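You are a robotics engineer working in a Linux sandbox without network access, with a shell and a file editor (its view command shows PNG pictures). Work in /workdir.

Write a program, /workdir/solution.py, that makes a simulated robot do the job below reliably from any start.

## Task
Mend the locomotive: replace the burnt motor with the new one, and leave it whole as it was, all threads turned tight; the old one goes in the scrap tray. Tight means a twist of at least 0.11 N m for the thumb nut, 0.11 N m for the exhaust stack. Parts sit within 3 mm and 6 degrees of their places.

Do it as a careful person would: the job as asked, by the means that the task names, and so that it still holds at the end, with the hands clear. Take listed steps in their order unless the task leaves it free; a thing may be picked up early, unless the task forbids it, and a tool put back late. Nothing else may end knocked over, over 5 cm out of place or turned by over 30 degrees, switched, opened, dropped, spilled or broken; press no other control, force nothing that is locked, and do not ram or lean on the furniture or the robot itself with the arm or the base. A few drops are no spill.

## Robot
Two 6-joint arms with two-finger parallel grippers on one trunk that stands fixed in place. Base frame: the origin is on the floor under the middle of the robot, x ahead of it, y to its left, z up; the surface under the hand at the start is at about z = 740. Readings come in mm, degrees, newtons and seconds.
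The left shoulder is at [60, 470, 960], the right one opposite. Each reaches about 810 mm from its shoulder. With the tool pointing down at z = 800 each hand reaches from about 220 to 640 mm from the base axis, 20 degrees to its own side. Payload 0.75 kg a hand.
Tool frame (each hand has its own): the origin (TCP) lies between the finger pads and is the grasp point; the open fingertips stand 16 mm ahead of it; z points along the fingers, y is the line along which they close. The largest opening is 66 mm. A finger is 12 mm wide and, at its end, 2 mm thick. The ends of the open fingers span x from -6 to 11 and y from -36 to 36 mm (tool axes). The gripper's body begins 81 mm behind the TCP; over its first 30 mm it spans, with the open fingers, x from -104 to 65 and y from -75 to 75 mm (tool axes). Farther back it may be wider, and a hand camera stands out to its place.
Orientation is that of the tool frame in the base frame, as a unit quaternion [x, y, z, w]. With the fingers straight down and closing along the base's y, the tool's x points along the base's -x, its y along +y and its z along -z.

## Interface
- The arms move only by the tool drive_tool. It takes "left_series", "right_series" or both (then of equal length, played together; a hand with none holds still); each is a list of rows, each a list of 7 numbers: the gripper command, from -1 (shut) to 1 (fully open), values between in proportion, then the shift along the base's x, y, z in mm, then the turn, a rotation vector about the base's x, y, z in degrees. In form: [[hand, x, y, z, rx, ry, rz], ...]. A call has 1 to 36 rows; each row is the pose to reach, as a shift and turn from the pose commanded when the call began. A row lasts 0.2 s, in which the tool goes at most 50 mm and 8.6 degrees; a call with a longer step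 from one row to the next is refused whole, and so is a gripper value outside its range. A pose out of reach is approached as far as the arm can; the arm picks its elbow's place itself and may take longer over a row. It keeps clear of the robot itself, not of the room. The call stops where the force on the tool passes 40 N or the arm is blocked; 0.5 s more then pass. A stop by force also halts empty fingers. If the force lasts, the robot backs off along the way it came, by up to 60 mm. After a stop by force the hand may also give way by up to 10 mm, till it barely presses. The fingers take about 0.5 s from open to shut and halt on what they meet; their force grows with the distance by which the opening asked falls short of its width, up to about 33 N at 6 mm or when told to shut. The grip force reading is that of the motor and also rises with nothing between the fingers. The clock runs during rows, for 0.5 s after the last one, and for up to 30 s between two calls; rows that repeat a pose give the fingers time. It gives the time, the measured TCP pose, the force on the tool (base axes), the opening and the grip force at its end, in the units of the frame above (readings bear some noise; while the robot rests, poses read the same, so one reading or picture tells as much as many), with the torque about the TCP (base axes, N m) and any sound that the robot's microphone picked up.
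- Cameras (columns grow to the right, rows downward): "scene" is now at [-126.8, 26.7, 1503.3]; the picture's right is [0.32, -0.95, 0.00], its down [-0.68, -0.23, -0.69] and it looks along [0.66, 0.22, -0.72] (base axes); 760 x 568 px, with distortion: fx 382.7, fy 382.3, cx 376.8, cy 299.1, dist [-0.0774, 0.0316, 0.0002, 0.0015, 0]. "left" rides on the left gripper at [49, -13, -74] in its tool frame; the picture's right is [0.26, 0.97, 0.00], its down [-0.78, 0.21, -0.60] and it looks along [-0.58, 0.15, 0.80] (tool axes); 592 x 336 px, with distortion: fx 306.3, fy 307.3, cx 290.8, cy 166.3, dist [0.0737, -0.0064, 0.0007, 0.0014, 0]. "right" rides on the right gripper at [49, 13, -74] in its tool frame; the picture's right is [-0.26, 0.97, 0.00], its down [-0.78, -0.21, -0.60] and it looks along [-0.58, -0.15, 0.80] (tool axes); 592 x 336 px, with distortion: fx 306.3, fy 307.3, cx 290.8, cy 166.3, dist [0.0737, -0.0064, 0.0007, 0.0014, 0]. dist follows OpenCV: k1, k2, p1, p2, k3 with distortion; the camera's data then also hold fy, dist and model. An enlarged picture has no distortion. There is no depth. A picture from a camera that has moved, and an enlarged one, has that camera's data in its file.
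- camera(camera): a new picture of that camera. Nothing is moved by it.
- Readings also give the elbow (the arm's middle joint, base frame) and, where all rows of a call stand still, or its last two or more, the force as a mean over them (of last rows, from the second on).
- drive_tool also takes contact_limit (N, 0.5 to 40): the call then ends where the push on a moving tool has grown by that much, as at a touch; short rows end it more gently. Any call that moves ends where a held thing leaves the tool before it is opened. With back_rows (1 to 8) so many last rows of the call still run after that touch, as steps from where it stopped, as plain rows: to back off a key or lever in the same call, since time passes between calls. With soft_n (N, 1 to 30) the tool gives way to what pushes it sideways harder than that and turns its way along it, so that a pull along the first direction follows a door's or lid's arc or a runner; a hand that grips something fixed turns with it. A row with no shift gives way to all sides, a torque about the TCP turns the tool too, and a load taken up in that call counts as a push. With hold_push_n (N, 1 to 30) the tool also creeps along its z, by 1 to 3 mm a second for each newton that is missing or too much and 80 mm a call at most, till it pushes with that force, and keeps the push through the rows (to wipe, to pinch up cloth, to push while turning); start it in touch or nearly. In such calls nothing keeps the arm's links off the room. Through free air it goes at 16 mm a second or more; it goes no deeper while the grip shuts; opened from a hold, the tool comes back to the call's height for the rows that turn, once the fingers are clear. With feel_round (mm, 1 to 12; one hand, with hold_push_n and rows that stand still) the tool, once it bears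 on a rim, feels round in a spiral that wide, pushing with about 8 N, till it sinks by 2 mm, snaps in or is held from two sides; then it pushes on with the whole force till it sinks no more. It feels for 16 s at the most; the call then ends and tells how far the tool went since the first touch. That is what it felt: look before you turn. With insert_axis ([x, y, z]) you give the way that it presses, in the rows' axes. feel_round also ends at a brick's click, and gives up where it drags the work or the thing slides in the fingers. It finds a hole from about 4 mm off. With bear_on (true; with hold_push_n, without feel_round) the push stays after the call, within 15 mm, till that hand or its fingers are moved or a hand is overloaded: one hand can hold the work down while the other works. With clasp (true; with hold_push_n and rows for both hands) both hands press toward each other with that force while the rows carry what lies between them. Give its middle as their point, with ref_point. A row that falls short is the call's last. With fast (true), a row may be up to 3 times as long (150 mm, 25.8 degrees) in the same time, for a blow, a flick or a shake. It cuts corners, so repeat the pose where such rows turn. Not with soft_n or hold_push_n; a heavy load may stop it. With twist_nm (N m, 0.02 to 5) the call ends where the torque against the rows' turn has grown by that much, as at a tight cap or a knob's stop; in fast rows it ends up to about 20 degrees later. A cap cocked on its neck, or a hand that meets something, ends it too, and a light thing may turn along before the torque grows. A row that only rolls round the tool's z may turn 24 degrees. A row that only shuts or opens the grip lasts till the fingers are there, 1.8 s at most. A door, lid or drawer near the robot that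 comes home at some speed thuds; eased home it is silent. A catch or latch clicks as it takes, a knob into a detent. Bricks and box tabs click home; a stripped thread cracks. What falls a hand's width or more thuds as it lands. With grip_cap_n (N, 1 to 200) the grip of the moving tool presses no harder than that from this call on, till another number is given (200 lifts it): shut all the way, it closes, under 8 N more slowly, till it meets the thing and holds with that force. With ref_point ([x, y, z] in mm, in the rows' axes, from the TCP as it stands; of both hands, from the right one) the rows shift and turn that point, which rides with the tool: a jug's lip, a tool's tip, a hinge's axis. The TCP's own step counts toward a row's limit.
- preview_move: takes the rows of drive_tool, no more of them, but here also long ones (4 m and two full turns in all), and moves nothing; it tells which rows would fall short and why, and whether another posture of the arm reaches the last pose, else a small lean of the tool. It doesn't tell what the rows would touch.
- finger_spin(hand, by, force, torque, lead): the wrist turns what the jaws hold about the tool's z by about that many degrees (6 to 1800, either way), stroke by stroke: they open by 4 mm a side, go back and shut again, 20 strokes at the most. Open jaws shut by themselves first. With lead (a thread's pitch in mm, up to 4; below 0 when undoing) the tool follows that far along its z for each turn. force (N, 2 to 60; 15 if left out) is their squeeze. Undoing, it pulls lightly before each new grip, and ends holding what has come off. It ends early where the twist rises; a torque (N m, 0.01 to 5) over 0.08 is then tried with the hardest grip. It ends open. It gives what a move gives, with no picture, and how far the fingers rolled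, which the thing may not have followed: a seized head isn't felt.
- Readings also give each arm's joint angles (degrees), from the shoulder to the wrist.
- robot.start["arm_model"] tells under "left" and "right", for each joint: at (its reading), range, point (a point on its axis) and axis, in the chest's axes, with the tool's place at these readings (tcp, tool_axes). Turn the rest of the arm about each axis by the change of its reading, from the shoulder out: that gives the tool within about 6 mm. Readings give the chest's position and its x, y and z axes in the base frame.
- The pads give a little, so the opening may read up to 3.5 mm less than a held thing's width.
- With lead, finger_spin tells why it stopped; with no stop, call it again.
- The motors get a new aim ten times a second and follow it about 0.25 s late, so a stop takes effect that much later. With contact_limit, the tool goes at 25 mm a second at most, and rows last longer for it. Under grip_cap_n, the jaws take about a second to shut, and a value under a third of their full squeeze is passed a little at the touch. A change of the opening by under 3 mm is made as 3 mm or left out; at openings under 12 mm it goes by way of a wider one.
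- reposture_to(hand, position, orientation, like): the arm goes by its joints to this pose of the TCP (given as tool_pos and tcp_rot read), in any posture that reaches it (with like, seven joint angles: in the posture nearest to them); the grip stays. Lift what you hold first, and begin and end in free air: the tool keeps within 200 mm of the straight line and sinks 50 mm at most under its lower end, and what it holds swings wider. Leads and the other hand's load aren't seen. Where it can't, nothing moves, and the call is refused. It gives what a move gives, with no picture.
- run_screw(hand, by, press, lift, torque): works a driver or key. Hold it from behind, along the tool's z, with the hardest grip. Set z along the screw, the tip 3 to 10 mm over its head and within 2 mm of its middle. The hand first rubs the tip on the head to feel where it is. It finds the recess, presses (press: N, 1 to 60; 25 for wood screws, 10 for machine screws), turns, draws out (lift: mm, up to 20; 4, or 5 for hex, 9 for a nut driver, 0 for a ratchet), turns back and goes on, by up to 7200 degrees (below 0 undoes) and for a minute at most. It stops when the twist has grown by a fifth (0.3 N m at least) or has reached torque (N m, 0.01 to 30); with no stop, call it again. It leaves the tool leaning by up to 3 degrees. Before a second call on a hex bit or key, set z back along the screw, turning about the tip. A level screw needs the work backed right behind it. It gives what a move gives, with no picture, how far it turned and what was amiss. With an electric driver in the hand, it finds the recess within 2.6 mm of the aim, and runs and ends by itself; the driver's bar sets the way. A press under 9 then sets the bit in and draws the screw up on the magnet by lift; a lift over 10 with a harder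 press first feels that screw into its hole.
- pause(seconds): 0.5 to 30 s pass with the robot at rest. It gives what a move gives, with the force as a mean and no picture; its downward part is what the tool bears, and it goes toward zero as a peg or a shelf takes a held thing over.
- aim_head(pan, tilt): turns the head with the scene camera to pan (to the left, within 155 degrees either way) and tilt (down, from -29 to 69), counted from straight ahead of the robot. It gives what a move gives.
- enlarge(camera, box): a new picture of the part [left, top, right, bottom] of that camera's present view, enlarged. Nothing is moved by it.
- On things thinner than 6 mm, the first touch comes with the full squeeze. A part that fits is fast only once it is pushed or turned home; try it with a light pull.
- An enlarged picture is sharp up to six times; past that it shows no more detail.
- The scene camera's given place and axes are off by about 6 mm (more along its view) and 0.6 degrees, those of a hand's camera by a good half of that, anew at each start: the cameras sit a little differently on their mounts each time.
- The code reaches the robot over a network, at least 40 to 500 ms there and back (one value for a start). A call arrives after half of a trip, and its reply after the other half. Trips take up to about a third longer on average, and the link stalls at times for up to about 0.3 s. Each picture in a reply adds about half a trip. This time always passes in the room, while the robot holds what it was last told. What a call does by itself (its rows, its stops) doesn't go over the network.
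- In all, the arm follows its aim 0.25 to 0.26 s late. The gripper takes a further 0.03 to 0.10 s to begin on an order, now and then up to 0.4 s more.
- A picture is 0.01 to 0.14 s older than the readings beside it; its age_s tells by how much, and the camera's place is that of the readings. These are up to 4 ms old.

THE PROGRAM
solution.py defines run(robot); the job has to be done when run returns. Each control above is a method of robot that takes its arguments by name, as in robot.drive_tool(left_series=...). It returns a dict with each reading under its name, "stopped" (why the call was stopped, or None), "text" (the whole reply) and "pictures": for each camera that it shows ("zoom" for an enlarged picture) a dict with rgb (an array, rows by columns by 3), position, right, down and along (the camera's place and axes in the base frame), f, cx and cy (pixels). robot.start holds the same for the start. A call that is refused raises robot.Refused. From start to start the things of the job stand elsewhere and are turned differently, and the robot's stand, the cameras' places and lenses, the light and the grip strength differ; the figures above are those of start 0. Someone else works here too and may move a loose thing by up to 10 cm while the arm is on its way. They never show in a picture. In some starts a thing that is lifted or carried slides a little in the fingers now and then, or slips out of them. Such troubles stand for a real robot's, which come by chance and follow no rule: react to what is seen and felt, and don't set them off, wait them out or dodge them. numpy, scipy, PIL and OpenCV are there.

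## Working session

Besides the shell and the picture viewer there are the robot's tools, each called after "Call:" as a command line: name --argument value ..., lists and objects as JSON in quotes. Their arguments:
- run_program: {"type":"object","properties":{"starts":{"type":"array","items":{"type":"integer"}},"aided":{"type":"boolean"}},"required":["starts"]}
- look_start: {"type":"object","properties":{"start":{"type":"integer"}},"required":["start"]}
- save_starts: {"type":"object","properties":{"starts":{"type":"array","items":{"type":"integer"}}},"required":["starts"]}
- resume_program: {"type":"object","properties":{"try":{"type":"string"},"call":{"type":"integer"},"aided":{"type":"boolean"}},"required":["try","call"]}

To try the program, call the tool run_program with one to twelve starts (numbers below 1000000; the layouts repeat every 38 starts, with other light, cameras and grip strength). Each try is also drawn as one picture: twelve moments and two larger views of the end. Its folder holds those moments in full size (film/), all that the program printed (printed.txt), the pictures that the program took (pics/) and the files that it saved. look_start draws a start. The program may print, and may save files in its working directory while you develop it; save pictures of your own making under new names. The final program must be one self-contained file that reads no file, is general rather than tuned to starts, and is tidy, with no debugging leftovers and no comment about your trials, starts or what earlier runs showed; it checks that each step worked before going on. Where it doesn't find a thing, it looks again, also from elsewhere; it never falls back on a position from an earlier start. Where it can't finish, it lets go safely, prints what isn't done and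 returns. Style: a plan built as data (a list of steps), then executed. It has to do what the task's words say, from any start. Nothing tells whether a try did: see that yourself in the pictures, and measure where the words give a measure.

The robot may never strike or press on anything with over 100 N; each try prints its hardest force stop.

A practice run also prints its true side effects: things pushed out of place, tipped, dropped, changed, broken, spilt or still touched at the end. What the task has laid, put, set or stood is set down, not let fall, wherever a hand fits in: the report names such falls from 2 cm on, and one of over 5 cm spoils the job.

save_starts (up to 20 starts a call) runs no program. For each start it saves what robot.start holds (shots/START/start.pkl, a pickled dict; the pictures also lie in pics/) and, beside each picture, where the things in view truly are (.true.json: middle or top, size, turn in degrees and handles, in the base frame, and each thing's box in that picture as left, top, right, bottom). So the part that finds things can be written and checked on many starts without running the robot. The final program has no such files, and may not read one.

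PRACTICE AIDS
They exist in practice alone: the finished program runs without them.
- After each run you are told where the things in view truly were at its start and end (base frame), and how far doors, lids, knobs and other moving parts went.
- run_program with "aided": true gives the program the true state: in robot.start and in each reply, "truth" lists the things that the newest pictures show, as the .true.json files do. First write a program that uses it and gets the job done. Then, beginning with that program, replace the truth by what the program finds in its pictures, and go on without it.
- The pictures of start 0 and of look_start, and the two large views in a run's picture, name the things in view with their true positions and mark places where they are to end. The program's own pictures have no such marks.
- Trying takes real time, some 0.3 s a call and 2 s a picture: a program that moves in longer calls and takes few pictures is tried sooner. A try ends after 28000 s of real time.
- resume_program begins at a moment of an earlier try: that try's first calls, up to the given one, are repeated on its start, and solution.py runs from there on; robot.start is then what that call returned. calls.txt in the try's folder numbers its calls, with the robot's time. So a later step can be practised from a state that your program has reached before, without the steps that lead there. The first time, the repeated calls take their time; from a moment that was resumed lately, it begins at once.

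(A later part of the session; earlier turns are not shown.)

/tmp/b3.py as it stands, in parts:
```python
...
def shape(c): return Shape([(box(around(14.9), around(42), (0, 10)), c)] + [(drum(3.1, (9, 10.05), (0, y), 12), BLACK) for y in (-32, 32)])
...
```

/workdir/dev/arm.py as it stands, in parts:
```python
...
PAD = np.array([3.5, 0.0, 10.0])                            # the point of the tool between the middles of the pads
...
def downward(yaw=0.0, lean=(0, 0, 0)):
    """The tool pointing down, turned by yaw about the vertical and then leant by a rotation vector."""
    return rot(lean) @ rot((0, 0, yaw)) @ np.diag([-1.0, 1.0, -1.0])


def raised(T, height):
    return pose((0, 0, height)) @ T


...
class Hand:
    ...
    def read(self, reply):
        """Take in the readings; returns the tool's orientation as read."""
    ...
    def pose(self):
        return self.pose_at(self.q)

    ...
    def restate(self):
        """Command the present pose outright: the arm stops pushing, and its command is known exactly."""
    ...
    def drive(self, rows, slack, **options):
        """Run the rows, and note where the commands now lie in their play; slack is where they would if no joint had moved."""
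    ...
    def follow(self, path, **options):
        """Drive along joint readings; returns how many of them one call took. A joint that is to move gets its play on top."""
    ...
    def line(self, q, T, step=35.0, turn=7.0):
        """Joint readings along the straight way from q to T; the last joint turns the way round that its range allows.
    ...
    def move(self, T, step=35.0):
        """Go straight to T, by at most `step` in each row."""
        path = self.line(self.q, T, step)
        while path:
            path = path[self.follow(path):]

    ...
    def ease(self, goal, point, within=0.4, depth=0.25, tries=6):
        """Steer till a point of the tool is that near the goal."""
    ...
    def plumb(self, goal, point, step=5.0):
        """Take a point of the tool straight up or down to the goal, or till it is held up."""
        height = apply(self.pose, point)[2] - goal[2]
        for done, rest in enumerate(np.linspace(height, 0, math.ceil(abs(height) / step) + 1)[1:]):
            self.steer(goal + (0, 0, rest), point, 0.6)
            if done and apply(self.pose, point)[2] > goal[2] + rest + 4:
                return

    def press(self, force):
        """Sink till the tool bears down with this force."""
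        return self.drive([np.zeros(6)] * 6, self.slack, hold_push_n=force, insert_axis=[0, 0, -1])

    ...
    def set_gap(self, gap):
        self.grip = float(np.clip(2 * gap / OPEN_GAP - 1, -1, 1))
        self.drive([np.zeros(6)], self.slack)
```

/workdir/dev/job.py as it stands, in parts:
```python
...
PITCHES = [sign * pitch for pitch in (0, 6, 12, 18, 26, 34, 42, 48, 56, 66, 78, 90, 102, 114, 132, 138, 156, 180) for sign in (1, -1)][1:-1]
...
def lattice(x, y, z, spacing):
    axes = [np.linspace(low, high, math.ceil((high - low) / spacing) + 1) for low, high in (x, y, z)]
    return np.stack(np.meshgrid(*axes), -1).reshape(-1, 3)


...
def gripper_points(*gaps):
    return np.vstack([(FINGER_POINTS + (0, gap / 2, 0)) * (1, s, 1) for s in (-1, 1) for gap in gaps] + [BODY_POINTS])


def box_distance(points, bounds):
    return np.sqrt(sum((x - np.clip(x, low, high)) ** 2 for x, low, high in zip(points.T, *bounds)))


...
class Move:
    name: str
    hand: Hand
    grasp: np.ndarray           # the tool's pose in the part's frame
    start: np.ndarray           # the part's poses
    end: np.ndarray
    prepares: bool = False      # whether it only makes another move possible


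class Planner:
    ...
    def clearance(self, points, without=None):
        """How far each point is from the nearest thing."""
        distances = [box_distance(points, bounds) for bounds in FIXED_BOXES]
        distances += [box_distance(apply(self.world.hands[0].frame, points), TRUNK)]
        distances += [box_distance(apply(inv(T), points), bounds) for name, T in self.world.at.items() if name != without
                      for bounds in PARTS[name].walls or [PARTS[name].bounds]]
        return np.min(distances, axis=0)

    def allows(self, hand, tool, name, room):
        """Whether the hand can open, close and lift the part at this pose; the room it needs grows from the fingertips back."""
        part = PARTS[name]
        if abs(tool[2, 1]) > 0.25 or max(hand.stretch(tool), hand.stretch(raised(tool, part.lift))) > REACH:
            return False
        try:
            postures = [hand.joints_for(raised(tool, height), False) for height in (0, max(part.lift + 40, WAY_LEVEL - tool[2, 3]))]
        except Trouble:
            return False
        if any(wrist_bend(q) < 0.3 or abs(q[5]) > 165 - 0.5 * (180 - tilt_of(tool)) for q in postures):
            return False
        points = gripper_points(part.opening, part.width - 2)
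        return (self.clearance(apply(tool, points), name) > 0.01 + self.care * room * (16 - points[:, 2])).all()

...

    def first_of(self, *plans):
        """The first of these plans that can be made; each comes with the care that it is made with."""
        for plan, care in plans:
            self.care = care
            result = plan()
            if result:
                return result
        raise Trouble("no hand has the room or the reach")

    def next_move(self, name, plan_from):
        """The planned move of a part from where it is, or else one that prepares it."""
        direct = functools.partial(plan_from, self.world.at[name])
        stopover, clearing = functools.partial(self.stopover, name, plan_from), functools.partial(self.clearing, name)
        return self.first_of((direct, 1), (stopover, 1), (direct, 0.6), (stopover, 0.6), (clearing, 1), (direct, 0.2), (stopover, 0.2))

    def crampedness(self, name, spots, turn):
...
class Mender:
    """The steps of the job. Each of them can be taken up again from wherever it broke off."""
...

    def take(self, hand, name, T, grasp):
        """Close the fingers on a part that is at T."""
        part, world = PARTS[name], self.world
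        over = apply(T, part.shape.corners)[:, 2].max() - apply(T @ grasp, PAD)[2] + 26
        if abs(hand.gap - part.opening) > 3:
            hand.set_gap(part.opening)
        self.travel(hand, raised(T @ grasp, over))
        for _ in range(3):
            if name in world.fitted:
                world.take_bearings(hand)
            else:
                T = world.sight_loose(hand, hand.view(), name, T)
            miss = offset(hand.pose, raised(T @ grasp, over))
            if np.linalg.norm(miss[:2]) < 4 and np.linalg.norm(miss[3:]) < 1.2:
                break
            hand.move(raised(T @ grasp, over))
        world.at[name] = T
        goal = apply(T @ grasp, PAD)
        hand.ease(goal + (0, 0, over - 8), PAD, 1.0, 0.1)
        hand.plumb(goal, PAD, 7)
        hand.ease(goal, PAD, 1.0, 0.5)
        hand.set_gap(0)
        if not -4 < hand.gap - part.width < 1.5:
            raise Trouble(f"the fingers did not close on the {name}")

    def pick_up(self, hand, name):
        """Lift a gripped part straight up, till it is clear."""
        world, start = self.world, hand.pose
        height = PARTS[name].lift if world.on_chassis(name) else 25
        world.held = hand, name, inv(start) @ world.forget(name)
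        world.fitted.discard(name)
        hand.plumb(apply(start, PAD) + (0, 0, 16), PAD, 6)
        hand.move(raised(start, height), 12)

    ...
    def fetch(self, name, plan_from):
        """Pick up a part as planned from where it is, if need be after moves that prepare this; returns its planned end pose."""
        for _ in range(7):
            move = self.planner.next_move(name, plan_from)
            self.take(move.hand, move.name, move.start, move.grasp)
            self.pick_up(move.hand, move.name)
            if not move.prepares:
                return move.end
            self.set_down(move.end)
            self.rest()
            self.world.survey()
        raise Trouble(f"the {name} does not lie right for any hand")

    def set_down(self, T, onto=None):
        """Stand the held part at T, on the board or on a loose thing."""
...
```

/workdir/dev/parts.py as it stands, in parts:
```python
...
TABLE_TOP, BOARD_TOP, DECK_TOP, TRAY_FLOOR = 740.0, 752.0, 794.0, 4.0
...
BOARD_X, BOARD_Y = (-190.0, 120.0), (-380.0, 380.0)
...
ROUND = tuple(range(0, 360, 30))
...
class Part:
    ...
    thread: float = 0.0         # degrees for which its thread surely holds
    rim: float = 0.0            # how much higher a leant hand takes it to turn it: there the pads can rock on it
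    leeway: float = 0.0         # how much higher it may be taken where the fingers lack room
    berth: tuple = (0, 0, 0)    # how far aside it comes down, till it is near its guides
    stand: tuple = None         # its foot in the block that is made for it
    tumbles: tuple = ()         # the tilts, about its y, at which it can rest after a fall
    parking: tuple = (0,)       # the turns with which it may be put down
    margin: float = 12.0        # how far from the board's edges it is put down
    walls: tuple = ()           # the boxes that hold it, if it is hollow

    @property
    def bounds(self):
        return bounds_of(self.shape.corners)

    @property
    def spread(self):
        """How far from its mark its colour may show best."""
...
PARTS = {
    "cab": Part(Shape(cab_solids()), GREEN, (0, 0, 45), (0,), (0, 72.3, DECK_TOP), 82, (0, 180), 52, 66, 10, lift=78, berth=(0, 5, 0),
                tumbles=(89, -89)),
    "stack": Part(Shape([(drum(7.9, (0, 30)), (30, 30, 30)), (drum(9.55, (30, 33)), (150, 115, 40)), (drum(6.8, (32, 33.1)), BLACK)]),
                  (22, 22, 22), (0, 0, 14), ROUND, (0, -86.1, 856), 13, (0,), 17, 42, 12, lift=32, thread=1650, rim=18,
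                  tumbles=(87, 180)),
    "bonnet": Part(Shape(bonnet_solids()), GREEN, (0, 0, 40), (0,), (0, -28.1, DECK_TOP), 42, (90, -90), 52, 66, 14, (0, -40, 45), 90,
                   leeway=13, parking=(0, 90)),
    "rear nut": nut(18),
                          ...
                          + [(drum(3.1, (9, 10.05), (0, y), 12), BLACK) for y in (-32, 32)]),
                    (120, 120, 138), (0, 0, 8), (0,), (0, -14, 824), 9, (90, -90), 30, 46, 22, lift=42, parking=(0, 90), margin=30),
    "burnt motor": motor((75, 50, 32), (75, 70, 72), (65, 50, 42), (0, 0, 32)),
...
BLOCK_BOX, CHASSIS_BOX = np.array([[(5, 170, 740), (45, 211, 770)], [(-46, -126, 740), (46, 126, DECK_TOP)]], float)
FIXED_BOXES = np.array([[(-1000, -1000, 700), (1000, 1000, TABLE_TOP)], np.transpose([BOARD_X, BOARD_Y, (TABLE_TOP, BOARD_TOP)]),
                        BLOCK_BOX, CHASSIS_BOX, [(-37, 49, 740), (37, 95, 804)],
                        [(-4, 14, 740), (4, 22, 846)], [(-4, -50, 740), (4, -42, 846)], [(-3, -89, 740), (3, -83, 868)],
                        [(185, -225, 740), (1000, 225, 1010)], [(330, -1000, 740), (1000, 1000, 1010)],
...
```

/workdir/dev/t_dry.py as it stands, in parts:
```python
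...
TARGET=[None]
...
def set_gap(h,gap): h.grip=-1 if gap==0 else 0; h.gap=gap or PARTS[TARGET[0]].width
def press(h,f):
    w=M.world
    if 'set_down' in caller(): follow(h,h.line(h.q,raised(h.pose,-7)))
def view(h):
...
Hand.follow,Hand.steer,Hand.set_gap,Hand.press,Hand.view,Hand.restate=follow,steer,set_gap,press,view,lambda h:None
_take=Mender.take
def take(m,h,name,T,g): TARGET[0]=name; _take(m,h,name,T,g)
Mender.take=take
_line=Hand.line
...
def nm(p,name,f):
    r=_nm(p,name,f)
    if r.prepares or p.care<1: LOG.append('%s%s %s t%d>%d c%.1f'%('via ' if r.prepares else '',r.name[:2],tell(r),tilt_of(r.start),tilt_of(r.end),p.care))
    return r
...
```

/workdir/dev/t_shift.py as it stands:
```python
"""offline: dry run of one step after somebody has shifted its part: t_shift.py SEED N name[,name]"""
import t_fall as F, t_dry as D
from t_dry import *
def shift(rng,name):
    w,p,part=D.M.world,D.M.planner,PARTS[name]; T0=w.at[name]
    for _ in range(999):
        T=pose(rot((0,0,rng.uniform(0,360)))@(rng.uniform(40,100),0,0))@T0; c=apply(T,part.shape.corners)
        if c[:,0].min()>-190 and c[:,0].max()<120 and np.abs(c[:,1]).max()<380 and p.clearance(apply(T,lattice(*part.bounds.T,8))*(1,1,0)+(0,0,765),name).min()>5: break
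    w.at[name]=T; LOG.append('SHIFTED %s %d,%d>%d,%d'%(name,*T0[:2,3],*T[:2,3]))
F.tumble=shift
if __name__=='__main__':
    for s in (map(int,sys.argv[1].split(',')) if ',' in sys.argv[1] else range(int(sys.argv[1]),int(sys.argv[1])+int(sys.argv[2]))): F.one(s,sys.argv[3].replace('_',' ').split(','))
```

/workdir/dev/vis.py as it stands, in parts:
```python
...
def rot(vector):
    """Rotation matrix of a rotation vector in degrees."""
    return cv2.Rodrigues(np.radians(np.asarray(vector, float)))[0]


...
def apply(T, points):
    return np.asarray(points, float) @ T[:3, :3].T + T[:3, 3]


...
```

```bash
cd /workdir/dev; sed -n 1,18p arm.py; sed -n 102,266p arm.py; sed -n 316,361p arm.py; cat sol_harness.py; cat harness.py
```

```text
from vis import *


# ---------------------------------------------------------------- arms

JOINTS = [0, 1, 3, 4, 5, 6]
CREEP = np.array([0.04, 0.04, 0.12, 0.4, 0.45, 0.04])      # share of its play that a joint makes up in one call
ERROR_SPREAD = np.array([0.7, 0.7, 0.7, 2.0, 1.6, 3.5, 8.0, 8.0, 4.0])
CRANK = 11.2                # how far the line from shoulder to elbow leans forward when the joints read zero
OPEN_GAP = 66.0
MISHAPS = ("force on the tool", "left the tool", "blocked")
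PAD = np.array([3.5, 0.0, 10.0])                            # the point of the tool between the middles of the pads


class Trouble(Exception):
    """A step did not go as it should."""


class Hand:
    """One arm. Its poses are true poses in the work frame; what its camera sees of the work keeps them true."""

    def __init__(self, robot, name):
        self.robot, self.name = robot, name
        self.side = 1 if name == "left" else -1
        self.chain = Chain(robot.start, name)
        self.frame = np.eye(4)              # the work frame in the base frame
        axes = np.array([[0.2555, 0.9668, 0.0005], [-0.7757, 0.205, -0.5968], [-0.577, 0.1524, 0.8024]])
        axes *= np.outer((self.side, 1, 1), (1, self.side, 1))
        self.stated_mount = self.mount = pose((49, -13 * self.side, -74.2), Rotation.from_matrix(axes.T).as_matrix())
        self.forget_errors()
        self.slack = np.zeros(6)            # where each command lies within its joint's play
        self.grip = 1.0
        self.stopped = self.last_view = None
        self.q = np.array(robot.start[name + "_joint angles"])[JOINTS]
        self.aim = self.read(robot.start)   # the commanded orientation

    def forget_errors(self):
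        self.error = np.zeros(9)            # joint offsets, then a shift
        self.doubt = np.diag(ERROR_SPREAD ** 2)

    def read(self, reply):
        """Take in the readings; returns the tool's orientation as read."""
        reading = pose(reply[self.name + "_tool_pos"], Rotation.from_quat(reply[self.name + "_tcp_rot"]).as_matrix())
        q = np.array(reply[self.name + "_joint angles"])[JOINTS]
        T, J = self.chain.forward(q)
        weighted = J.T * [4, 4, 4, 1, 1, 1]
        q = q + np.linalg.solve(weighted @ J + np.eye(6), weighted @ offset(T, reading))
        travel = min(np.linalg.norm((q - self.q)[:5]) + 0.2 * abs(q[5] - self.q[5]), 40)
        self.doubt = self.doubt + np.diag(np.r_[[0.001] * 6, [0.03] * 3] * travel)
        self.q = self.last_read = q
        self.gap = reply[self.name + "_finger_gap"]
        self.torque = -reading[:3, 2] @ reply[self.name + "_moment"]          # against a roll that tightens
        return reading[:3, :3]

    def view(self):
        """A picture of the hand's camera; a nearly straight arm is given time to come to rest."""
        if self.q[2] < 30:
            self.read(self.robot.pause(seconds=2))
        view = self.last_view = View(self.robot.camera(camera=self.name)["pictures"][self.name])
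        self.q = self.chain.inverse(view.pose @ inv(self.stated_mount), self.q)
        view.pose = self.pose @ self.mount
        return view

    def pose_at(self, q):
        return inv(self.frame) @ pose(self.error[6:]) @ self.chain.forward(q + self.error[:6])[0]

    @property
    def pose(self):
        return self.pose_at(self.q)

    @property
    def holds(self):
        return self.grip == -1 and self.gap > 8

    @property
    def rolled(self):
        """How far the last joint has turned the tool about its z."""
        return -self.side * self.q[5]

    @property
    def shoulder(self):
        return apply(inv(self.frame), self.chain.points[1] + self.error[6:])

    def stretch(self, T):
        return np.linalg.norm(apply(T, self.chain.wrist) - self.shoulder)

    def within(self, T, reach):
        return drawn_in(T, apply(T, self.chain.wrist) - self.shoulder, reach)

    def joints_for(self, T, exactly=True):
        """The joint readings for a pose, drawn in to the arm's reach."""
        T = self.chain.within_reach(pose(-self.error[6:]) @ self.frame @ T)
        q = self.chain.posture(T)
        q = ((self.chain.inverse(T, q) if exactly else q) - self.error[:6] + 180) % 360 - 180
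        if (q < self.chain.limits[0] + 2).any() or (q > self.chain.limits[1] - 2).any():
            raise Trouble("a pose is past a joint's limit")
        return q

    def sensitivity(self):
        """How the tool's shift and turn depend on the errors."""
        return np.kron(np.eye(2), self.frame[:3, :3].T) @ np.c_[self.chain.forward(self.q + self.error[:6])[1], np.eye(6)[:, :3]]

    def pose_doubt(self):
        """The covariance of the tool's shift and turn."""
        H = self.sensitivity()
        return H @ self.doubt @ H.T

    def learn(self, T, info):
        """Take in that the tool is seen at T; info weighs the shift and turn about the TCP."""
        noise = np.linalg.inv(info + 1e-4 * np.eye(6)) + np.diag([0.1] * 3 + [0.05] * 3) ** 2
        H = self.sensitivity()
        gain = self.doubt @ H.T @ np.linalg.inv(H @ self.doubt @ H.T + noise)
        goal = twist(H @ gain @ offset(self.pose, T), self.pose[:3, 3]) @ self.pose
        for aim in (T, goal):
            self.error += gain @ offset(self.pose, aim)
        self.doubt = self.doubt - gain @ H @ self.doubt

    def friction(self, q):
        """For each joint: its command less its reading without friction, and how far friction holds it back (degrees)."""
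        reach = 0.306 * math.sin(math.radians(q[1] + CRANK)) + 0.3 * math.sin(math.radians(q[1] + q[2]))
        return np.array([0, -0.15 - 2.05 * reach, -0.55, 0, 0, 0]), np.array([0.29, 0.2 + 1.2 * reach, 0.52, 0.18, 0.22, 0.32])

    def command(self):
        """The joint angles that are commanded now, and the part of them that the model of friction does not explain."""
        q = self.q + self.friction(self.q)[0] + self.slack
        T, J = self.chain.forward(q)
        rest = np.r_[0, 0, 0, np.linalg.solve(J[3:, 3:], rotvec(self.aim @ T[:3, :3].T))]
        return q + rest, rest

    def restate(self):
        """Command the present pose outright: the arm stops pushing, and its command is known exactly."""
        T = self.chain.forward(self.q + self.friction(self.q)[0])[0]
        try:
            self.read(self.robot.reposture_to(hand=self.name, position=T[:3, 3].tolist(), like=np.insert(self.q, 2, 0).tolist(),
                                              orientation=Rotation.from_matrix(T[:3, :3]).as_quat().tolist()))
            self.aim, self.slack = T[:3, :3], np.zeros(6)
        except self.robot.Refused as refusal:
            print(f"The {self.name} arm keeps its command: {refusal}")

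    def drive(self, rows, slack, **options):
        """Run the rows, and note where the commands now lie in their play; slack is where they would if no joint had moved."""
        before = self.last_read
        reply = self.robot.drive_tool(**{self.name + "_series": [[self.grip, *map(float, row)] for row in rows]}, **options)
        orientation = self.read(reply)
        self.aim = rot(rows[-1][3:]) @ self.aim
        went = self.q - before
        sag, play = self.friction(self.q)
        edge = play * (1 - CREEP)
        sliding = (np.abs(went) > CREEP * play + 0.1) & (went * (slack - went) > -0.1 * np.abs(went))
        self.slack = np.where(sliding, np.sign(went) * edge, np.clip(slack - went, -edge, edge))
        why = reply["stopped"] or ""
        if "now the measured" in why:
            self.aim, self.slack = orientation, np.clip(-sag, -edge, edge)
            self.restate()
        if any(mishap in why for mishap in MISHAPS):
            raise Trouble(why)
        if self.grip == -1 and not self.holds:
            raise Trouble("the fingers hold nothing")
        return reply

    def follow(self, path, **options):
        """Drive along joint readings; returns how many of them one call took. A joint that is to move gets its play on top."""
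        at, slack, run, rows, count = self.q, self.slack, np.zeros(6), [], 0
        command, rest = self.command()
        origin = last = self.chain.forward(command)[0]
        for q in path:
            sag, play = self.friction(q)
            lead = np.where(np.abs(q - at) > 0.1, np.sign(q - at) * play * (1 - CREEP), np.clip(slack + q - at, -play, play))
            T = self.chain.forward(q + sag + lead + rest)[0]
            step = offset(last, T)
            parts = math.ceil(max(np.linalg.norm(step[:3]) / 49, np.linalg.norm(step[3:]) / (25.6 if options.get("fast") else 8.55),
                                  min(36, elbow_rows(at[2], q[2] - at[2])), 1e-9))
            if len(rows) + parts > 36:
                break
            rows += [offset(origin, twist(step * (k + 1) / parts, last[:3, 3]) @ last) for k in range(parts)]
            run = np.where(run * (q - at) > 0, run, 0) + q - at         # how far each joint has gone since it turned round
            at, slack, last, count = q, lead, T, count + 1
        self.stopped = self.drive(rows, at - self.q + slack, **options)["stopped"]
        if not self.stopped:
            short = at - self.q
            self.slack = np.where((run - short) * np.sign(run) > 0.3, slack, 0.5 * (slack + np.clip(slack + short, -play, play)))
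        return count

        self.drive([shift * (k + 1) / count for k in range(count)], self.slack + best)

    def ease(self, goal, point, within=0.4, depth=0.25, tries=6):
        """Steer till a point of the tool is that near the goal."""
        for tried in range(tries):
            miss = apply(self.pose, point) - goal
            if np.linalg.norm(miss * (1, 1, depth)) < within:
                return
            if np.linalg.norm(miss * (1, 1, 0.3)) > (6 if tried else 12):
                raise Trouble("the hand is held off its aim")
            self.steer(goal, point, depth)

    def plumb(self, goal, point, step=5.0):
        """Take a point of the tool straight up or down to the goal, or till it is held up."""
        height = apply(self.pose, point)[2] - goal[2]
        for done, rest in enumerate(np.linspace(height, 0, math.ceil(abs(height) / step) + 1)[1:]):
            self.steer(goal + (0, 0, rest), point, 0.6)
            if done and apply(self.pose, point)[2] > goal[2] + rest + 4:
                return

    def press(self, force):
        """Sink till the tool bears down with this force."""
        return self.drive([np.zeros(6)] * 6, self.slack, hold_push_n=force, insert_axis=[0, 0, -1])

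    def lower_till_touch(self):
        rows = [[self.grip, 0, 0, -5.0 * k, 0, 0, 0] for k in range(1, 37)]
        self.read(self.robot.drive_tool(**{self.name + "_series": rows}, contact_limit=10))

    def roll(self, centre, angle, step, **options):
        """Turn the tool about the line from the wrist to the centre, which leaves the big joints at rest."""
        T = self.pose
        axis = centre - apply(T, self.chain.wrist)
        turns = np.linspace(0, angle, math.ceil(abs(angle) / step) + 1)[1:, None] * axis / np.linalg.norm(axis)
        path = [np.r_[self.q[:3], self.joints_for(twist(np.r_[0, 0, 0, turn], centre) @ T)[3:]] for turn in turns]
        self.follow(path, fast=True, **options)

    def swivel(self, centre, angle):
        """Turn the tool slowly about the vertical through the centre."""
        turns = np.linspace(0, angle, math.ceil(abs(angle) / 4) + 1)[1:]
        path = [self.joints_for(twist(np.r_[0, 0, 0, 0, 0, turn], centre) @ self.pose) for turn in turns]
        while path:
            path = path[self.follow(path):]

    def set_gap(self, gap):
        self.grip = float(np.clip(2 * gap / OPEN_GAP - 1, -1, 1))
        self.drive([np.zeros(6)], self.slack)
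import sys; sys.path.insert(0,'/workdir/dev')
from harness import *
@guarded
def run(robot):
    J.ATTEMPTS=4
    R,M=begin(robot); steps(0,15)
"""dev harness: logging, overlays, checkpoints"""
import sys, time, pickle, os, traceback, inspect
sys.path.insert(0,'/workdir/dev')
import numpy as np, cv2
cv2.setNumThreads(1)
import world as W, job as J, arm as A
from job import *
from dbg import draw
np.set_printoptions(precision=1,suppress=True,linewidth=200)
OUT=open('out.txt','w'); T0=time.time(); DRV=[]
def say(*a): print(*a,file=OUT,flush=True)
NAMES={'locomotive cab':'cab','engine bonnet':'bonnet','exhaust stack':'stack','locomotive chassis':'chassis','scrap tray':'tray','locomotive project board':'board'}
DROP={'hazard':0,'left':0}; RNG=np.random.default_rng(abs(hash(os.getcwd()[-12:]))%2**31)
def inject(s,kw):
    "practice only: let a carried part fall"
    held=M.world.held
    if not held or not DROP['left'] or not any(f.name=='travel' for f in traceback.extract_stack(limit=9)): return None
    key=held[0].name+'_series'; rows=[list(r) for r in kw[key]]; hit=np.flatnonzero(RNG.random(len(rows))<DROP['hazard'])
    if not len(hit): return None
    k=hit[0]; DROP['left']-=1; g=min(1,2*(PARTS[held[1]].width+10)/66-1); rows=(rows+[rows[-1]]*3)[:min(36,k+3)]
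    for r in rows[k:]: r[0]=g
    s.r.drive_tool(**{key:rows}); r=dict(s.r.drive_tool(**{key:[[-1,0,0,0,0,0,0]]})); s.n+=1
    say('   DROP',held[1],'near',(held[0].pose@pose(rotation=np.eye(3))@held[2])[:3,3]+rows[k][1:4],'gap',r[held[0].name+'_finger_gap'])
    r['stopped']='injected: the held thing left the tool; the commanded pose is now the measured one'; return r
class Counter:
    def __init__(s,robot): s.r=robot; s.n=0; s.start=robot.start; s.Refused=robot.Refused; s.last=robot.start; s.truth={}; s.C=None; s.note(robot.start)
    def note(s,r):
        s.fresh=[]
        for t in r.get('truth') or []:
            if 'centre' in t:
                k=NAMES.get(t['name'],t['name']); s.truth[k]=t; s.fresh.append(k)
                if k=='chassis' and s.C is None: s.C=np.array(t['centre'])*(1,1,0)
    def __getattr__(s,name):
        def f(**kw):
            r=(name=='drive_tool' and inject(s,kw)) or getattr(s.r,name)(**kw); s.n+=1; s.note(r)
            if 'left_tool_pos' in r: s.last=r
            if r.get('stopped'): say('   STOP',s.n,name,r['stopped'][:260])
            snd=[l for l in r.get('text','').split('\n') if 'sound' in l.lower() or 'heard' in l.lower()]
            if snd: say('   SOUND',s.n,snd)
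            return r
        return f
    def tell(s,*keys):
        return '; '.join('%s %s y%d t%d'%(k,np.array(t['centre'])-s.C,t['yaw'],t['tilt']) for k,t in s.truth.items() if any(x in k for x in keys) and s.C is not None)
VERBOSE=False; R=None; SAVE=0.42; CNT=[0]
_match=W.match
def match(view,things,names,pivot,sigma,**o):
    F=_match(view,things,names,pivot,sigma,**o)
    st=[sys._getframe(k).f_code.co_name for k in (1,2,3)]
    if 'search' in st[:2]: return F
    tag='loco' if 'chassis' in names else str(sorted(names)[0])
    if st[0]=='follow_loco' and F.score>.45 and np.abs(F.x).max()<.5: return F
    if st[0]!='confirm' or st[1]=='check_fitted' or F.score<.42 or np.abs(F.x[:2]).max()>4:
        say('   %d %s/%s %s x'%(R.n,st[1],st[0],tag),F.x,'s%.2f n%d'%(F.score,F.count))
    if SAVE and F.score<SAVE and (st[0]!='confirm' or st[1]=='check_fitted' or F.score<.5):
        B=[(sh,F.motion@T if k in names else T) for k,(sh,T) in things.items()]
        im=draw(view,B,[i for i,k in enumerate(things) if k in names],k=1,text='%d %s %.2f'%(R.n,tag,F.score)); CNT[0]+=1
        os.makedirs('ov',exist_ok=True); cv2.imwrite('ov/%04d_%d_%s.jpg'%(R.n,CNT[0]%10,tag.replace(' ','')),im[...,::-1])
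    return F
W.match=match
def wrap(cls,name,post):
    f=getattr(cls,name)
    def g(s,*a,**k):
        n0=R.n; r=f(s,*a,**k); post(s,r,n0,*a,**k); return r
    g.__name__=name; setattr(cls,name,g)
def tilt(T): return np.degrees(np.arcsin(T[:2,2]))
wrap(Hand,'ease',lambda h,r,n0,goal,point,*a,**k: (R.n>n0+2 or sys._getframe(2).f_code.co_name=='seat') and say('   %d ease x%d miss'%(R.n,R.n-n0),apply(h.pose,point)-goal))
wrap(Hand,'plumb',lambda h,r,n0,goal,point,*a,**k: sys._getframe(2).f_code.co_name in ('seat','comes_off') and say('   %d plumb x%d miss'%(R.n,R.n-n0),apply(h.pose,point)-goal))
wrap(Hand,'set_gap',lambda h,r,n0,gap: gap==0 and say('   %d shut gap %.1f pad'%(R.n,h.gap),apply(h.pose,PAD),'tilt',tilt(h.pose)))
wrap(Hand,'roll',lambda h,r,n0,*a,**k: h.grip<-.9 and say('   %d rolled to %.0f gap %.1f pad'%(R.n,h.q[5],h.gap),apply(h.pose,PAD),'tilt',tilt(h.pose),'M %.2f'%h.torque))
def _pressed(h,r,n0,*a,**k):
    held=M.world.held
    say('   %d press'%R.n,a,k,'foot',(h.pose@held[2])[:3,3] if held else apply(h.pose,PAD),'F',r[h.name+'_contact_force'],'|',' / '.join(l for l in r['text'].split('\n') if not l.startswith(("left joints","right joints",'left_','right_','chest','head','truth','time')))[:300])
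wrap(Hand,'press',_pressed)
wrap(Planner,'next_move',lambda p,r,n0,name,*a,**k: say('   plan',r.name,'PREPARES' if r.prepares else '','care',p.care,r.hand.name,'pitch %.0f'%np.degrees(np.arccos(-r.grasp[2,2])),'J6',[round(r.hand.joints_for(T@r.grasp)[5]) for T in (r.start,r.end)],'stretch',[round(r.hand.stretch(T@r.grasp)) for T in (r.start,r.end)],'from',r.start[:3,3],'t%d'%tilt_of(r.start),'to',r.end[:3,3],'t%d'%tilt_of(r.end),'lean',tilt(r.start@r.grasp),tilt(r.end@r.grasp)))
wrap(Mender,'recover',lambda m,r,n0,name,th: name in PARTS and say('   %d recovered'%R.n,name,name in m.world.at and apply(m.world.at[name],PARTS[name].shape.corners.mean(0)),name in m.world.at and 't%d'%tilt_of(m.world.at[name]),'fitted' if name in m.world.fitted else '','| true',R.tell(name.split()[-1] if 'motor' not in name else name)))
wrap(World,'search',lambda w,r,n0,views,name,*a: say('   %d search'%R.n,name,r and (w.at[name]@(*PARTS[name].shape.corners.mean(0),1))[:3],r and 't%d'%tilt_of(w.at[name]),'| true',R.tell(name.split()[-1] if 'motor' not in name else name)))
wrap(Planner,'screwing',lambda p,r,n0,name,*a,**k: sys._getframe(2).f_code.co_name!='onto_stud' and say('   screwing',name,r[0].name,'lean %.1f'%np.degrees(np.arccos(min(1,-r[1][2,2]))),'stretch %.0f'%r[0].stretch(pose(PARTS[name].place)@r[1])))
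wrap(Planner,'viewpoint',lambda p,r,n0,h,T,t: say('   viewpoint',(r-T)[:2,3]))
GOAL=[None]; _steer=Hand.steer
def steer(h,goal,point,*a):
    GOAL[0]=(np.array(goal),np.array(point)); _steer(h,goal,point,*a); GOAL[0]=None
Hand.steer=steer
_drive=Hand.drive
def drive(h,rows,slack,**o):
    q0,s0=h.q.copy(),h.slack.copy()
    try: return _drive(h,rows,slack,**o)
    finally: DRV.append(dict(n=R.n,hand=h.name,q0=q0,s0=s0,q1=h.q.copy(),rows=np.array(rows),slack=np.array(slack),opt=o,by=sys._getframe(2).f_code.co_name,held=M.world.held[1] if M.world.held else None,grip=h.grip,s1=h.slack.copy(),F=R.last[h.name+'_contact_force'],M=R.last[h.name+'_moment'],T=h.pose,gap=h.gap,rest=h.command()[1],t=R.last['time'],goal=GOAL[0]))
Hand.drive=drive
A.print=J.print=lambda *a: say('   ',*a) if 'took a twist' in a[0] else (say('!!',R.n,*a),say(''.join(traceback.format_exc(limit=-4).splitlines(True)[1:-1:3])),save('t%d'%R.n))
def _over(w,r,n0): h,name,g=w.held; say('   %d hangs at'%R.n,offset(pose(PARTS[name].place),h.pose@g))
wrap(World,'sight_over_place',_over)
wrap(World,'height_over_place',lambda w,r,n0,*a: say('   %d over place %.1f'%(R.n,r)))
def save(tag):
    w=M.world
    d=dict(n=R.n,C=R.C,hands=[{k:v for k,v in h.__dict__.items() if k!='robot'} for h in M.hands],world={k:v for k,v in w.__dict__.items() if k not in('robot','hands','held','tiles','last_tiles')},held=w.held and (w.held[0].name,)+w.held[1:],
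           extra={k:v for k,v in M.__dict__.items() if k not in ('hands','world','planner')})
    pickle.dump(d,open(tag+'.pkl','wb')); say('== saved',tag,'call',R.n,'t',R.last['time'],'real %.0f'%(time.time()-T0)); pickle.dump(DRV,open('drv.pkl','wb'))
def begin(robot,state=None):
    global R,M
    R=Counter(robot)
    if state:
        d=pickle.load(open(state,'rb'))
        if 'arm_model' not in R.start: R.start={**pickle.load(open('/workdir/shots/11/start.pkl','rb')),**R.start}
    M=Mender(R)
    if state:
        R.n=d['n']; R.C=d['C']
        for h,s in zip(M.hands,d['hands']): h.__dict__.update({'last_read':s['q'],**s})
        M.world.__dict__.update(d['world']); M.__dict__.update(d['extra'])
        if d['held']: M.world.held=([h for h in M.hands if h.name==d['held'][0]][0],)+tuple(d['held'][1:])
    return R,M
HAZARD=lambda k: 0
def steps(first,last):
    for k in range(first,last):
        action,name=J.PLAN[k]; say('STEP',k,action.__name__,name)
        DROP['left']=1; DROP['hazard']=HAZARD(k)
        M.perform(action,name)
        say('   at',M.world.at[name][:3,3] if name in M.world.at else None,'| true',R.tell(name.split()[-1] if 'motor' not in name else name)); save('s%d'%k)
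PROFILE='none'
def guarded(f):
    def run(robot):
        import cProfile; P=cProfile.Profile() if os.getcwd().endswith(PROFILE) else None
        try: P.runcall(f,robot) if P else f(robot)
        except Exception: say(traceback.format_exc(limit=-5)); save('fail')
        say('cpu %.0f'%time.process_time())
        if P: P.dump_stats('prof.out')
    return run
def breakaway(name):
    "undo a little, logging the torque; then tighten again"
    hand,grasp=M.planner.screwing(name); M.grip_thread(hand,name,grasp,STROKE-20); out=[]; r0=hand.rolled
    for a in [3]*8+[6]*6+[15]*8:
        M.stroke(hand,name,grasp,-a); out.append('%.0f:%.2f'%(r0-hand.rolled,-hand.torque))
    say('   BREAKAWAY',name,' '.join(out)); M.withdraw(hand,name); M.rest(); M.perform(Mender.screw_on,name)
```

```bash
cd /workdir/runs/062_start35; ls; cat printed.txt; wc -l calls.txt; tail -30 calls.txt | cut -c1-160; ls film; ls pics | tail -12
```

```text
calls.txt
film
film.png
pics
printed.txt
solution.py
Trouble with the ballast: the ballast is not where it was.
Trouble with the ballast: the ballast is not where it was.
Trouble with the ballast: no hand has the room or the reach.
Trouble with the ballast: no hand has the room or the reach.
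Trouble with the ballast: no hand has the room or the reach.
Not done: put on: ballast; screw on: front nut; screw on: rear nut; put on: bonnet; screw on: stack; put on: cab
757 calls.txt
728 1114.0 s enlarge
729 1114.4 s enlarge
730 1114.8 s enlarge
731 1119.7 s drive_tool
732 1119.9 s camera
733 1122.2 s drive_tool
734 1122.4 s camera
735 1126.1 s drive_tool
736 1127.2 s reposture_to
737 1130.9 s drive_tool
738 1131.2 s camera
739 1134.0 s drive_tool
740 1134.2 s camera
741 1139.5 s drive_tool
742 1140.6 s reposture_to
743 1141.0 s enlarge
744 1141.4 s enlarge
745 1141.8 s enlarge
746 1146.6 s drive_tool
747 1146.9 s camera
748 1148.9 s drive_tool
749 1149.1 s camera
750 1152.8 s drive_tool
751 1153.8 s reposture_to
752 1157.4 s drive_tool
753 1157.7 s camera
754 1160.5 s drive_tool
755 1160.7 s camera
756 1166.4 s drive_tool
757 1167.4 s reposture_to
00_0s.png
01_37s.png
02_87s.png
03_125s.png
04_178s.png
05_280s.png
06_390s.png
07_598s.png
08_700s.png
09_817s.png
10_1012s.png
11_1168s.png
803_zoom.json
803_zoom.png
804_zoom.json
804_zoom.png
806_left.json
806_left.png
808_left.json
808_left.png
812_right.json
812_right.png
814_right.json
814_right.png
```

View /workdir/runs/062_start35/film.png

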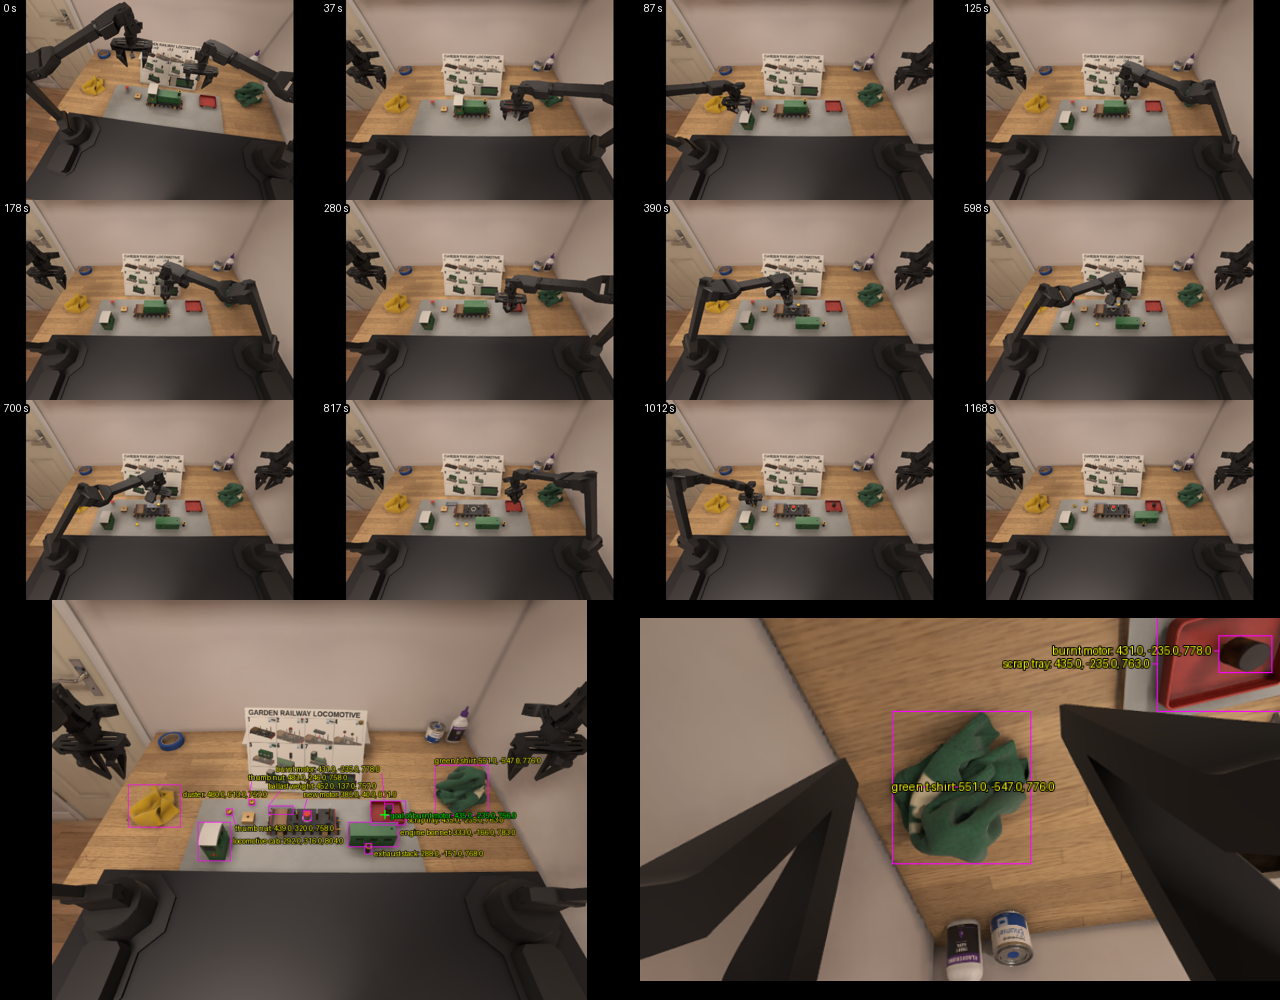

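```bash
cd /workdir/dev; cp job.py job_v10b.py; cp parts.py parts_v10b.py; python - <<'EOF'
s=open('job.py').read()
def rep(a,b,cnt=1):
    global s
    assert s.count(a)==cnt,(a,s.count(a)); s=s.replace(a,b)
rep('''    prepares: bool = False      # whether it only makes another move possible
''','''    prepares: bool = False      # whether it only makes another move possible
    drags: bool = False         # whether the part is drawn along the board, not lifted
''')
rep('''    def allows(self, hand, tool, name, room):''','''    def allows(self, hand, tool, name, room, gaps=()):''')
rep('''        points = gripper_points(part.opening, part.width - 2)
''','''        points = gripper_points(*gaps or (part.opening, part.width - 2))
''')
rep('''    def first_of(self, *plans):''','''    def dragging(self, name, plan_from):
        """The move that draws a flat-topped part along the board to where a plan can be made, or None."""
        part, source = PARTS[name], self.world.at[name]
        if not part.flat or abs(source[2, 3] - BOARD_TOP) > 6:
            return None
        top = apply(source, lattice(*part.bounds.T[:2], (10, 10), 8))

        def room(shift):
            return np.minimum(self.clearance(np.vstack([top + shift * share for share in (0.2, 0.4, 0.7, 1)]), name), 6).mean()

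        shifts = [rot((0, 0, yaw)) @ (length, 0, 0) for length in (35, 60, 85) for yaw in ROUND]
        hands = sorted(self.world.hands, key=lambda hand: np.linalg.norm(hand.shoulder - source[:3, 3]))
        for shift in sorted(shifts, key=room, reverse=True):
            end = pose(shift) @ source
            if room(shift) < room(0 * shift) - 0.05 or box_distance(top + shift, BOARD_BOX).max() > 15 or not plan_from(end):
                continue
            for pitch, hand, spin, ahead in itertools.product(PITCHES[:9], hands, ROUND[::3], (0, 7)):
                touch = (0, 0, part.bounds[1, 2]) + ahead * shift @ source[:3, :3] / np.linalg.norm(shift)
                grasp = pose(touch, downward(spin) @ rot((0, pitch, 0))) @ pose(-TIP)
                if all(self.allows(hand, pose(shift * share) @ source @ grasp, name, 0.05, (NEARLY_SHUT,)) for share in (0, 0.5, 1)):
                    return Move(name, hand, grasp, source, end, True, True)
        return None

    def first_of(self, *plans):''')
rep('''        stopover, clearing = functools.partial(self.stopover, name, plan_from), functools.partial(self.clearing, name)
        return self.first_of((direct, 1), (stopover, 1), (direct, 0.6), (stopover, 0.6), (clearing, 1), (direct, 0.2), (stopover, 0.2))
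''','''        stopover, dragging = (functools.partial(plan, name, plan_from) for plan in (self.stopover, self.dragging))
        return self.first_of((direct, 1), (stopover, 1), (direct, 0.6), (stopover, 0.6), (dragging, 1),
                             (functools.partial(self.clearing, name), 1), (direct, 0.2), (stopover, 0.2), (dragging, 0.2))
''')
rep('''    def take(self, hand, name, T, grasp):
        """Close the fingers on a part that is at T."""
        part, world = PARTS[name], self.world
        over = apply(T, part.shape.corners)[:, 2].max() - apply(T @ grasp, PAD)[2] + 26
        if abs(hand.gap - part.opening) > 3:
            hand.set_gap(part.opening)
        self.travel''','''    def reach_for(self, hand, name, T, grasp, over, gap):
        """Hold the hand this far over its grasp of a part that should be at T; returns the part's pose as seen from there."""
        world = self.world
        if abs(hand.gap - gap) > 3:
            hand.set_gap(gap)
        self.travel''')
rep('''        world.at[name] = T
        goal = apply(T @ grasp, PAD)
''','''        world.at[name] = T
        return T

    def take(self, hand, name, T, grasp):
        """Close the fingers on a part that is at T."""
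        part = PARTS[name]
        over = apply(T, part.shape.corners)[:, 2].max() - apply(T @ grasp, PAD)[2] + 26
        goal = apply(self.reach_for(hand, name, T, grasp, over, part.opening) @ grasp, PAD)
''')
rep('''    def pick_up(self, hand, name):''','''    def drag(self, move):
        """Draw a part along the board under the fingertips."""
        hand, shift = move.hand, (move.end - move.start)[:3, 3]
        T = self.reach_for(hand, move.name, move.start, move.grasp, 40, NEARLY_SHUT)
        goal = apply(T @ move.grasp, TIP)
        hand.ease(goal + (0, 0, 32), TIP, 1.0, 0.1)
        hand.plumb(goal + (0, 0, 4), TIP, 7)
        hand.press(4)
        hand.press(4, shift)
        self.world.at[move.name] = pose((apply(hand.pose, TIP) - goal) * (1, 1, 0)) @ T
        hand.restate()
        hand.move(raised(hand.pose, 40), 10)

    def pick_up(self, hand, name):''')
rep('''            self.take(move.hand, move.name, move.start, move.grasp)
            self.pick_up(move.hand, move.name)
            if not move.prepares:
                return move.end
            self.set_down(move.end)
''','''            if move.drags:
                self.drag(move)
            else:
                self.take(move.hand, move.name, move.start, move.grasp)
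                self.pick_up(move.hand, move.name)
                if not move.prepares:
                    return move.end
                self.set_down(move.end)
''')
open('job.py','w').write(s)
s=open('arm.py').read()
rep('''    def press(self, force):
        """Sink till the tool bears down with this force."""
        return self.drive([np.zeros(6)] * 6, self.slack, hold_push_n=force, insert_axis=[0, 0, -1])
''','''    def press(self, force, shift=(0, 0, 0)):
        """Sink till the tool bears down with this force, and keep that up over a level shift."""
        count = max(6, math.ceil(np.linalg.norm(shift) / 3))
        way = np.r_[self.frame[:3, :3] @ shift, 0, 0, 0]
        return self.drive([way * (k + 1) / count for k in range(count)], self.slack, hold_push_n=force, insert_axis=[0, 0, -1])
''')
rep('''OPEN_GAP = 66.0
''','''OPEN_GAP, NEARLY_SHUT = 66.0, 3.0
''')
rep('''between the middles of the pads
''','''between the middles of the pads
TIP = np.array([4.5, 0.0, 16.0])                            # and that between the ends of the fingers
''')
open('arm.py','w').write(s)
s=open('parts.py').read()
rep('''    walls: tuple = () ''','''    flat: bool = False          # whether it can be drawn along by its top
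    walls: tuple = () ''')
rep("leeway=13, parking=(0, 90)),","leeway=13, flat=True),")
rep("lift=42, parking=(0, 90), margin=30),","lift=42, margin=30, flat=True),")
rep('''FIXED_BOXES = np.array([[(-1000, -1000, 700), (1000, 1000, TABLE_TOP)], np.transpose([BOARD_X, BOARD_Y, (TABLE_TOP, BOARD_TOP)]),
                        BLOCK_BOX, CHASSIS_BOX, [(-37, 49, 740), (37, 95, 804)],
''','''BOARD_BOX = np.transpose([BOARD_X, BOARD_Y, (TABLE_TOP, BOARD_TOP)])
FIXED_BOXES = np.array([[(-1000, -1000, 700), (1000, 1000, TABLE_TOP)], BOARD_BOX, BLOCK_BOX, CHASSIS_BOX, [(-37, 49, 740), (37, 95, 804)],
''')
open('parts.py','w').write(s)
s=open('t_dry.py').read()
rep('''def press(h,f):
    w=M.world
''','''def press(h,f,shift=(0,0,0)):
    w=M.world
    if np.any(shift): follow(h,h.line(h.q,pose(shift)@h.pose,8))
''')
rep('''_take=Mender.take
def take(m,h,name,T,g): TARGET[0]=name; _take(m,h,name,T,g)
Mender.take=take''','''_take=Mender.reach_for
def take(m,h,name,*a): TARGET[0]=name; return _take(m,h,name,*a)
Mender.reach_for=take''')
rep("('via ' if r.prepares else ''","('DRAG %d,%d '%tuple((r.end-r.start)[:2,3]) if r.drags else 'via ' if r.prepares else ''")
open('t_dry.py','w').write(s)
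EOF
export OMP_NUM_THREADS=1; N=bonnet,ballast; time (timeout 100 python t_shift.py 0 40 $N > /tmp/a.txt &  timeout 100 python t_shift.py 100 40 $N > /tmp/b.txt; wait); cat /tmp/a.txt /tmp/b.txt > /tmp/v10c.txt; wc -l /tmp/v10c.txt; grep -E "FAIL|DRAG|HIT" /tmp/v10c.txt | cut -c1-300
```

```text
80 /tmp/v10c.txt
ok   4 27 [385. -45.] 1s ['SHIFTED ballast -42,-249>-140,-256', 'DRAG 30,-51 ba r+0(-136,-150) t0>0 c1.0']
ok   8 27 [385. -45.] 1s ['SHIFTED bonnet -92,-103>-144,-61', 'DRAG 35,0 bo r+0(62,58) t0>0 c1.0']
ok   10 29 [485. 105.] 1s ['SHIFTED ballast 75,146>76,57', 'DRAG 17,30 ba l+6(117,113) t0>0 c1.0']
ok   13 34 [485. -95.] 1s ['SHIFTED ballast -101,-132>-104,-87', 'DRAG 0,35 ba r+0(-137,-134) t0>0 c1.0']
ok   14 5 [385. -45.] 2s ['SHIFTED ballast -42,-249>-124,-274', 'via re r+0(0,-26) t0>0 c1.0', 'DRAG 35,0 ba r+0(-52,-56) t0>0 c1.0']
ok   19 22 [385.  55.] 1s ['SHIFTED bonnet -92,-103>-149,-117', 'DRAG 30,17 bo r+0(66,63) t0>0 c1.0']
ok   28 25 [435.   5.] 1s ['SHIFTED ballast -145,88>-80,31', 'DRAG -29,51 ba l+0(55,54) t0>0 c1.0']
ok   31 20 [485. -45.] 1s ['SHIFTED ballast -101,-44>-86,-95', 'DRAG -17,-30 ba r+0(-45,-46) t0>0 c1.0']
ok   37 6 [435.   5.] 1s ['SHIFTED ballast -115,88>-68,108', 'DRAG -60,0 ba l+0(-40,-34) t0>0 c1.0']
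ok   104 26 [385. 105.] 1s ['SHIFTED ballast 75,146>77,62', 'DRAG 17,30 ba l+0(126,122) t0>0 c1.0']
ok   105 10 [385. -45.] 3s ['SHIFTED ballast -42,-249>-116,-268', 'via re r+0(0,-26) t0>0 c1.0', 'DRAG 85,0 ba r+0(35,27) t0>0 c1.0']
ok   106 20 [485. -45.] 1s ['SHIFTED ballast -101,-44>-67,2', 'DRAG -30,-51 ba r-6(-43,-45) t0>0 c1.0']
ok   107 4 [435. -45.] 2s ['SHIFTED ballast -101,-58>-170,-48', 'via st r+0(24,35) t0>0 c1.0', 'DRAG 35,0 ba r+0(-28,-32) t0>0 c1.0']
ok   110 22 [385.  55.] 1s ['SHIFTED ballast 75,146>71,190', 'DRAG 30,17 ba l+0(118,115) t0>0 c1.0']
ok   113 10 [385. -45.] 1s ['SHIFTED bonnet -92,-103>-144,-146', 'DRAG 42,73 bo r+0(56,57) t0>0 c1.0']
ok   114 6 [435.   5.] 1s ['SHIFTED ballast -115,88>-74,139', 'DRAG -51,-30 ba l-6(141,148) t0>0 c1.0']
ok   116 8 [385. -95.] 1s ['SHIFTED bonnet -92,59>-140,25', 'DRAG 35,0 bo r+0(64,60) t0>0 c1.0']
ok   118 14 [385. -95.] 2s ['SHIFTED ballast -101,-88>-69,-119', 'via ca r+0(34,22) t0>0 c1.0', 'DRAG -30,17 ba r+0(-133,-127) t0>0 c1.0']
ok   121 10 [385. -45.] 2s ['SHIFTED ballast -42,-249>-24,-313', 'via fr r+0(-11,-26) t0>0 c1.0', 'DRAG -17,-30 ba r+0(19,15) t0>0 c1.0']
ok   124 33 [485. -45.] 1s ['SHIFTED ballast -42,-205>-20,-301', 'DRAG -17,30 ba r+0(16,21) t0>0 c1.0']
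ok   126 11 [385.  55.] 1s ['SHIFTED bonnet -92,-103>-143,-96', 'DRAG 35,0 bo r+0(66,62) t0>0 c1.0']
ok   130 27 [385. -45.] 1s ['SHIFTED bonnet -92,-103>-132,-92', 'DRAG 35,0 bo r+0(59,54) t0>0 c1.0']
ok   134 29 [485. 105.] 1s ['SHIFTED ballast 75,146>86,89', 'DRAG 17,30 ba l+0(117,114) t0>0 c1.0']
ok   135 18 [435. -45.] 2s ['SHIFTED ballast -101,-58>-77,-18', 'DRAG -17,-30 ba r+0(-125,-126) t0>0 c1.0']
ok   137 18 [435. -45.] 1s ['SHIFTED ballast -101,-58>-174,-47', 'DRAG 17,30 ba r+0(-27,-27) t0>0 c1.0']
ok   139 16 [385.  55.] 1s ['SHIFTED bonnet -92,-103>-135,-125', 'DRAG 17,30 bo r+0(64,63) t0>0 c1.0']
real	1m6.072s
user	1m59.003s
sys	0m0.343s
```

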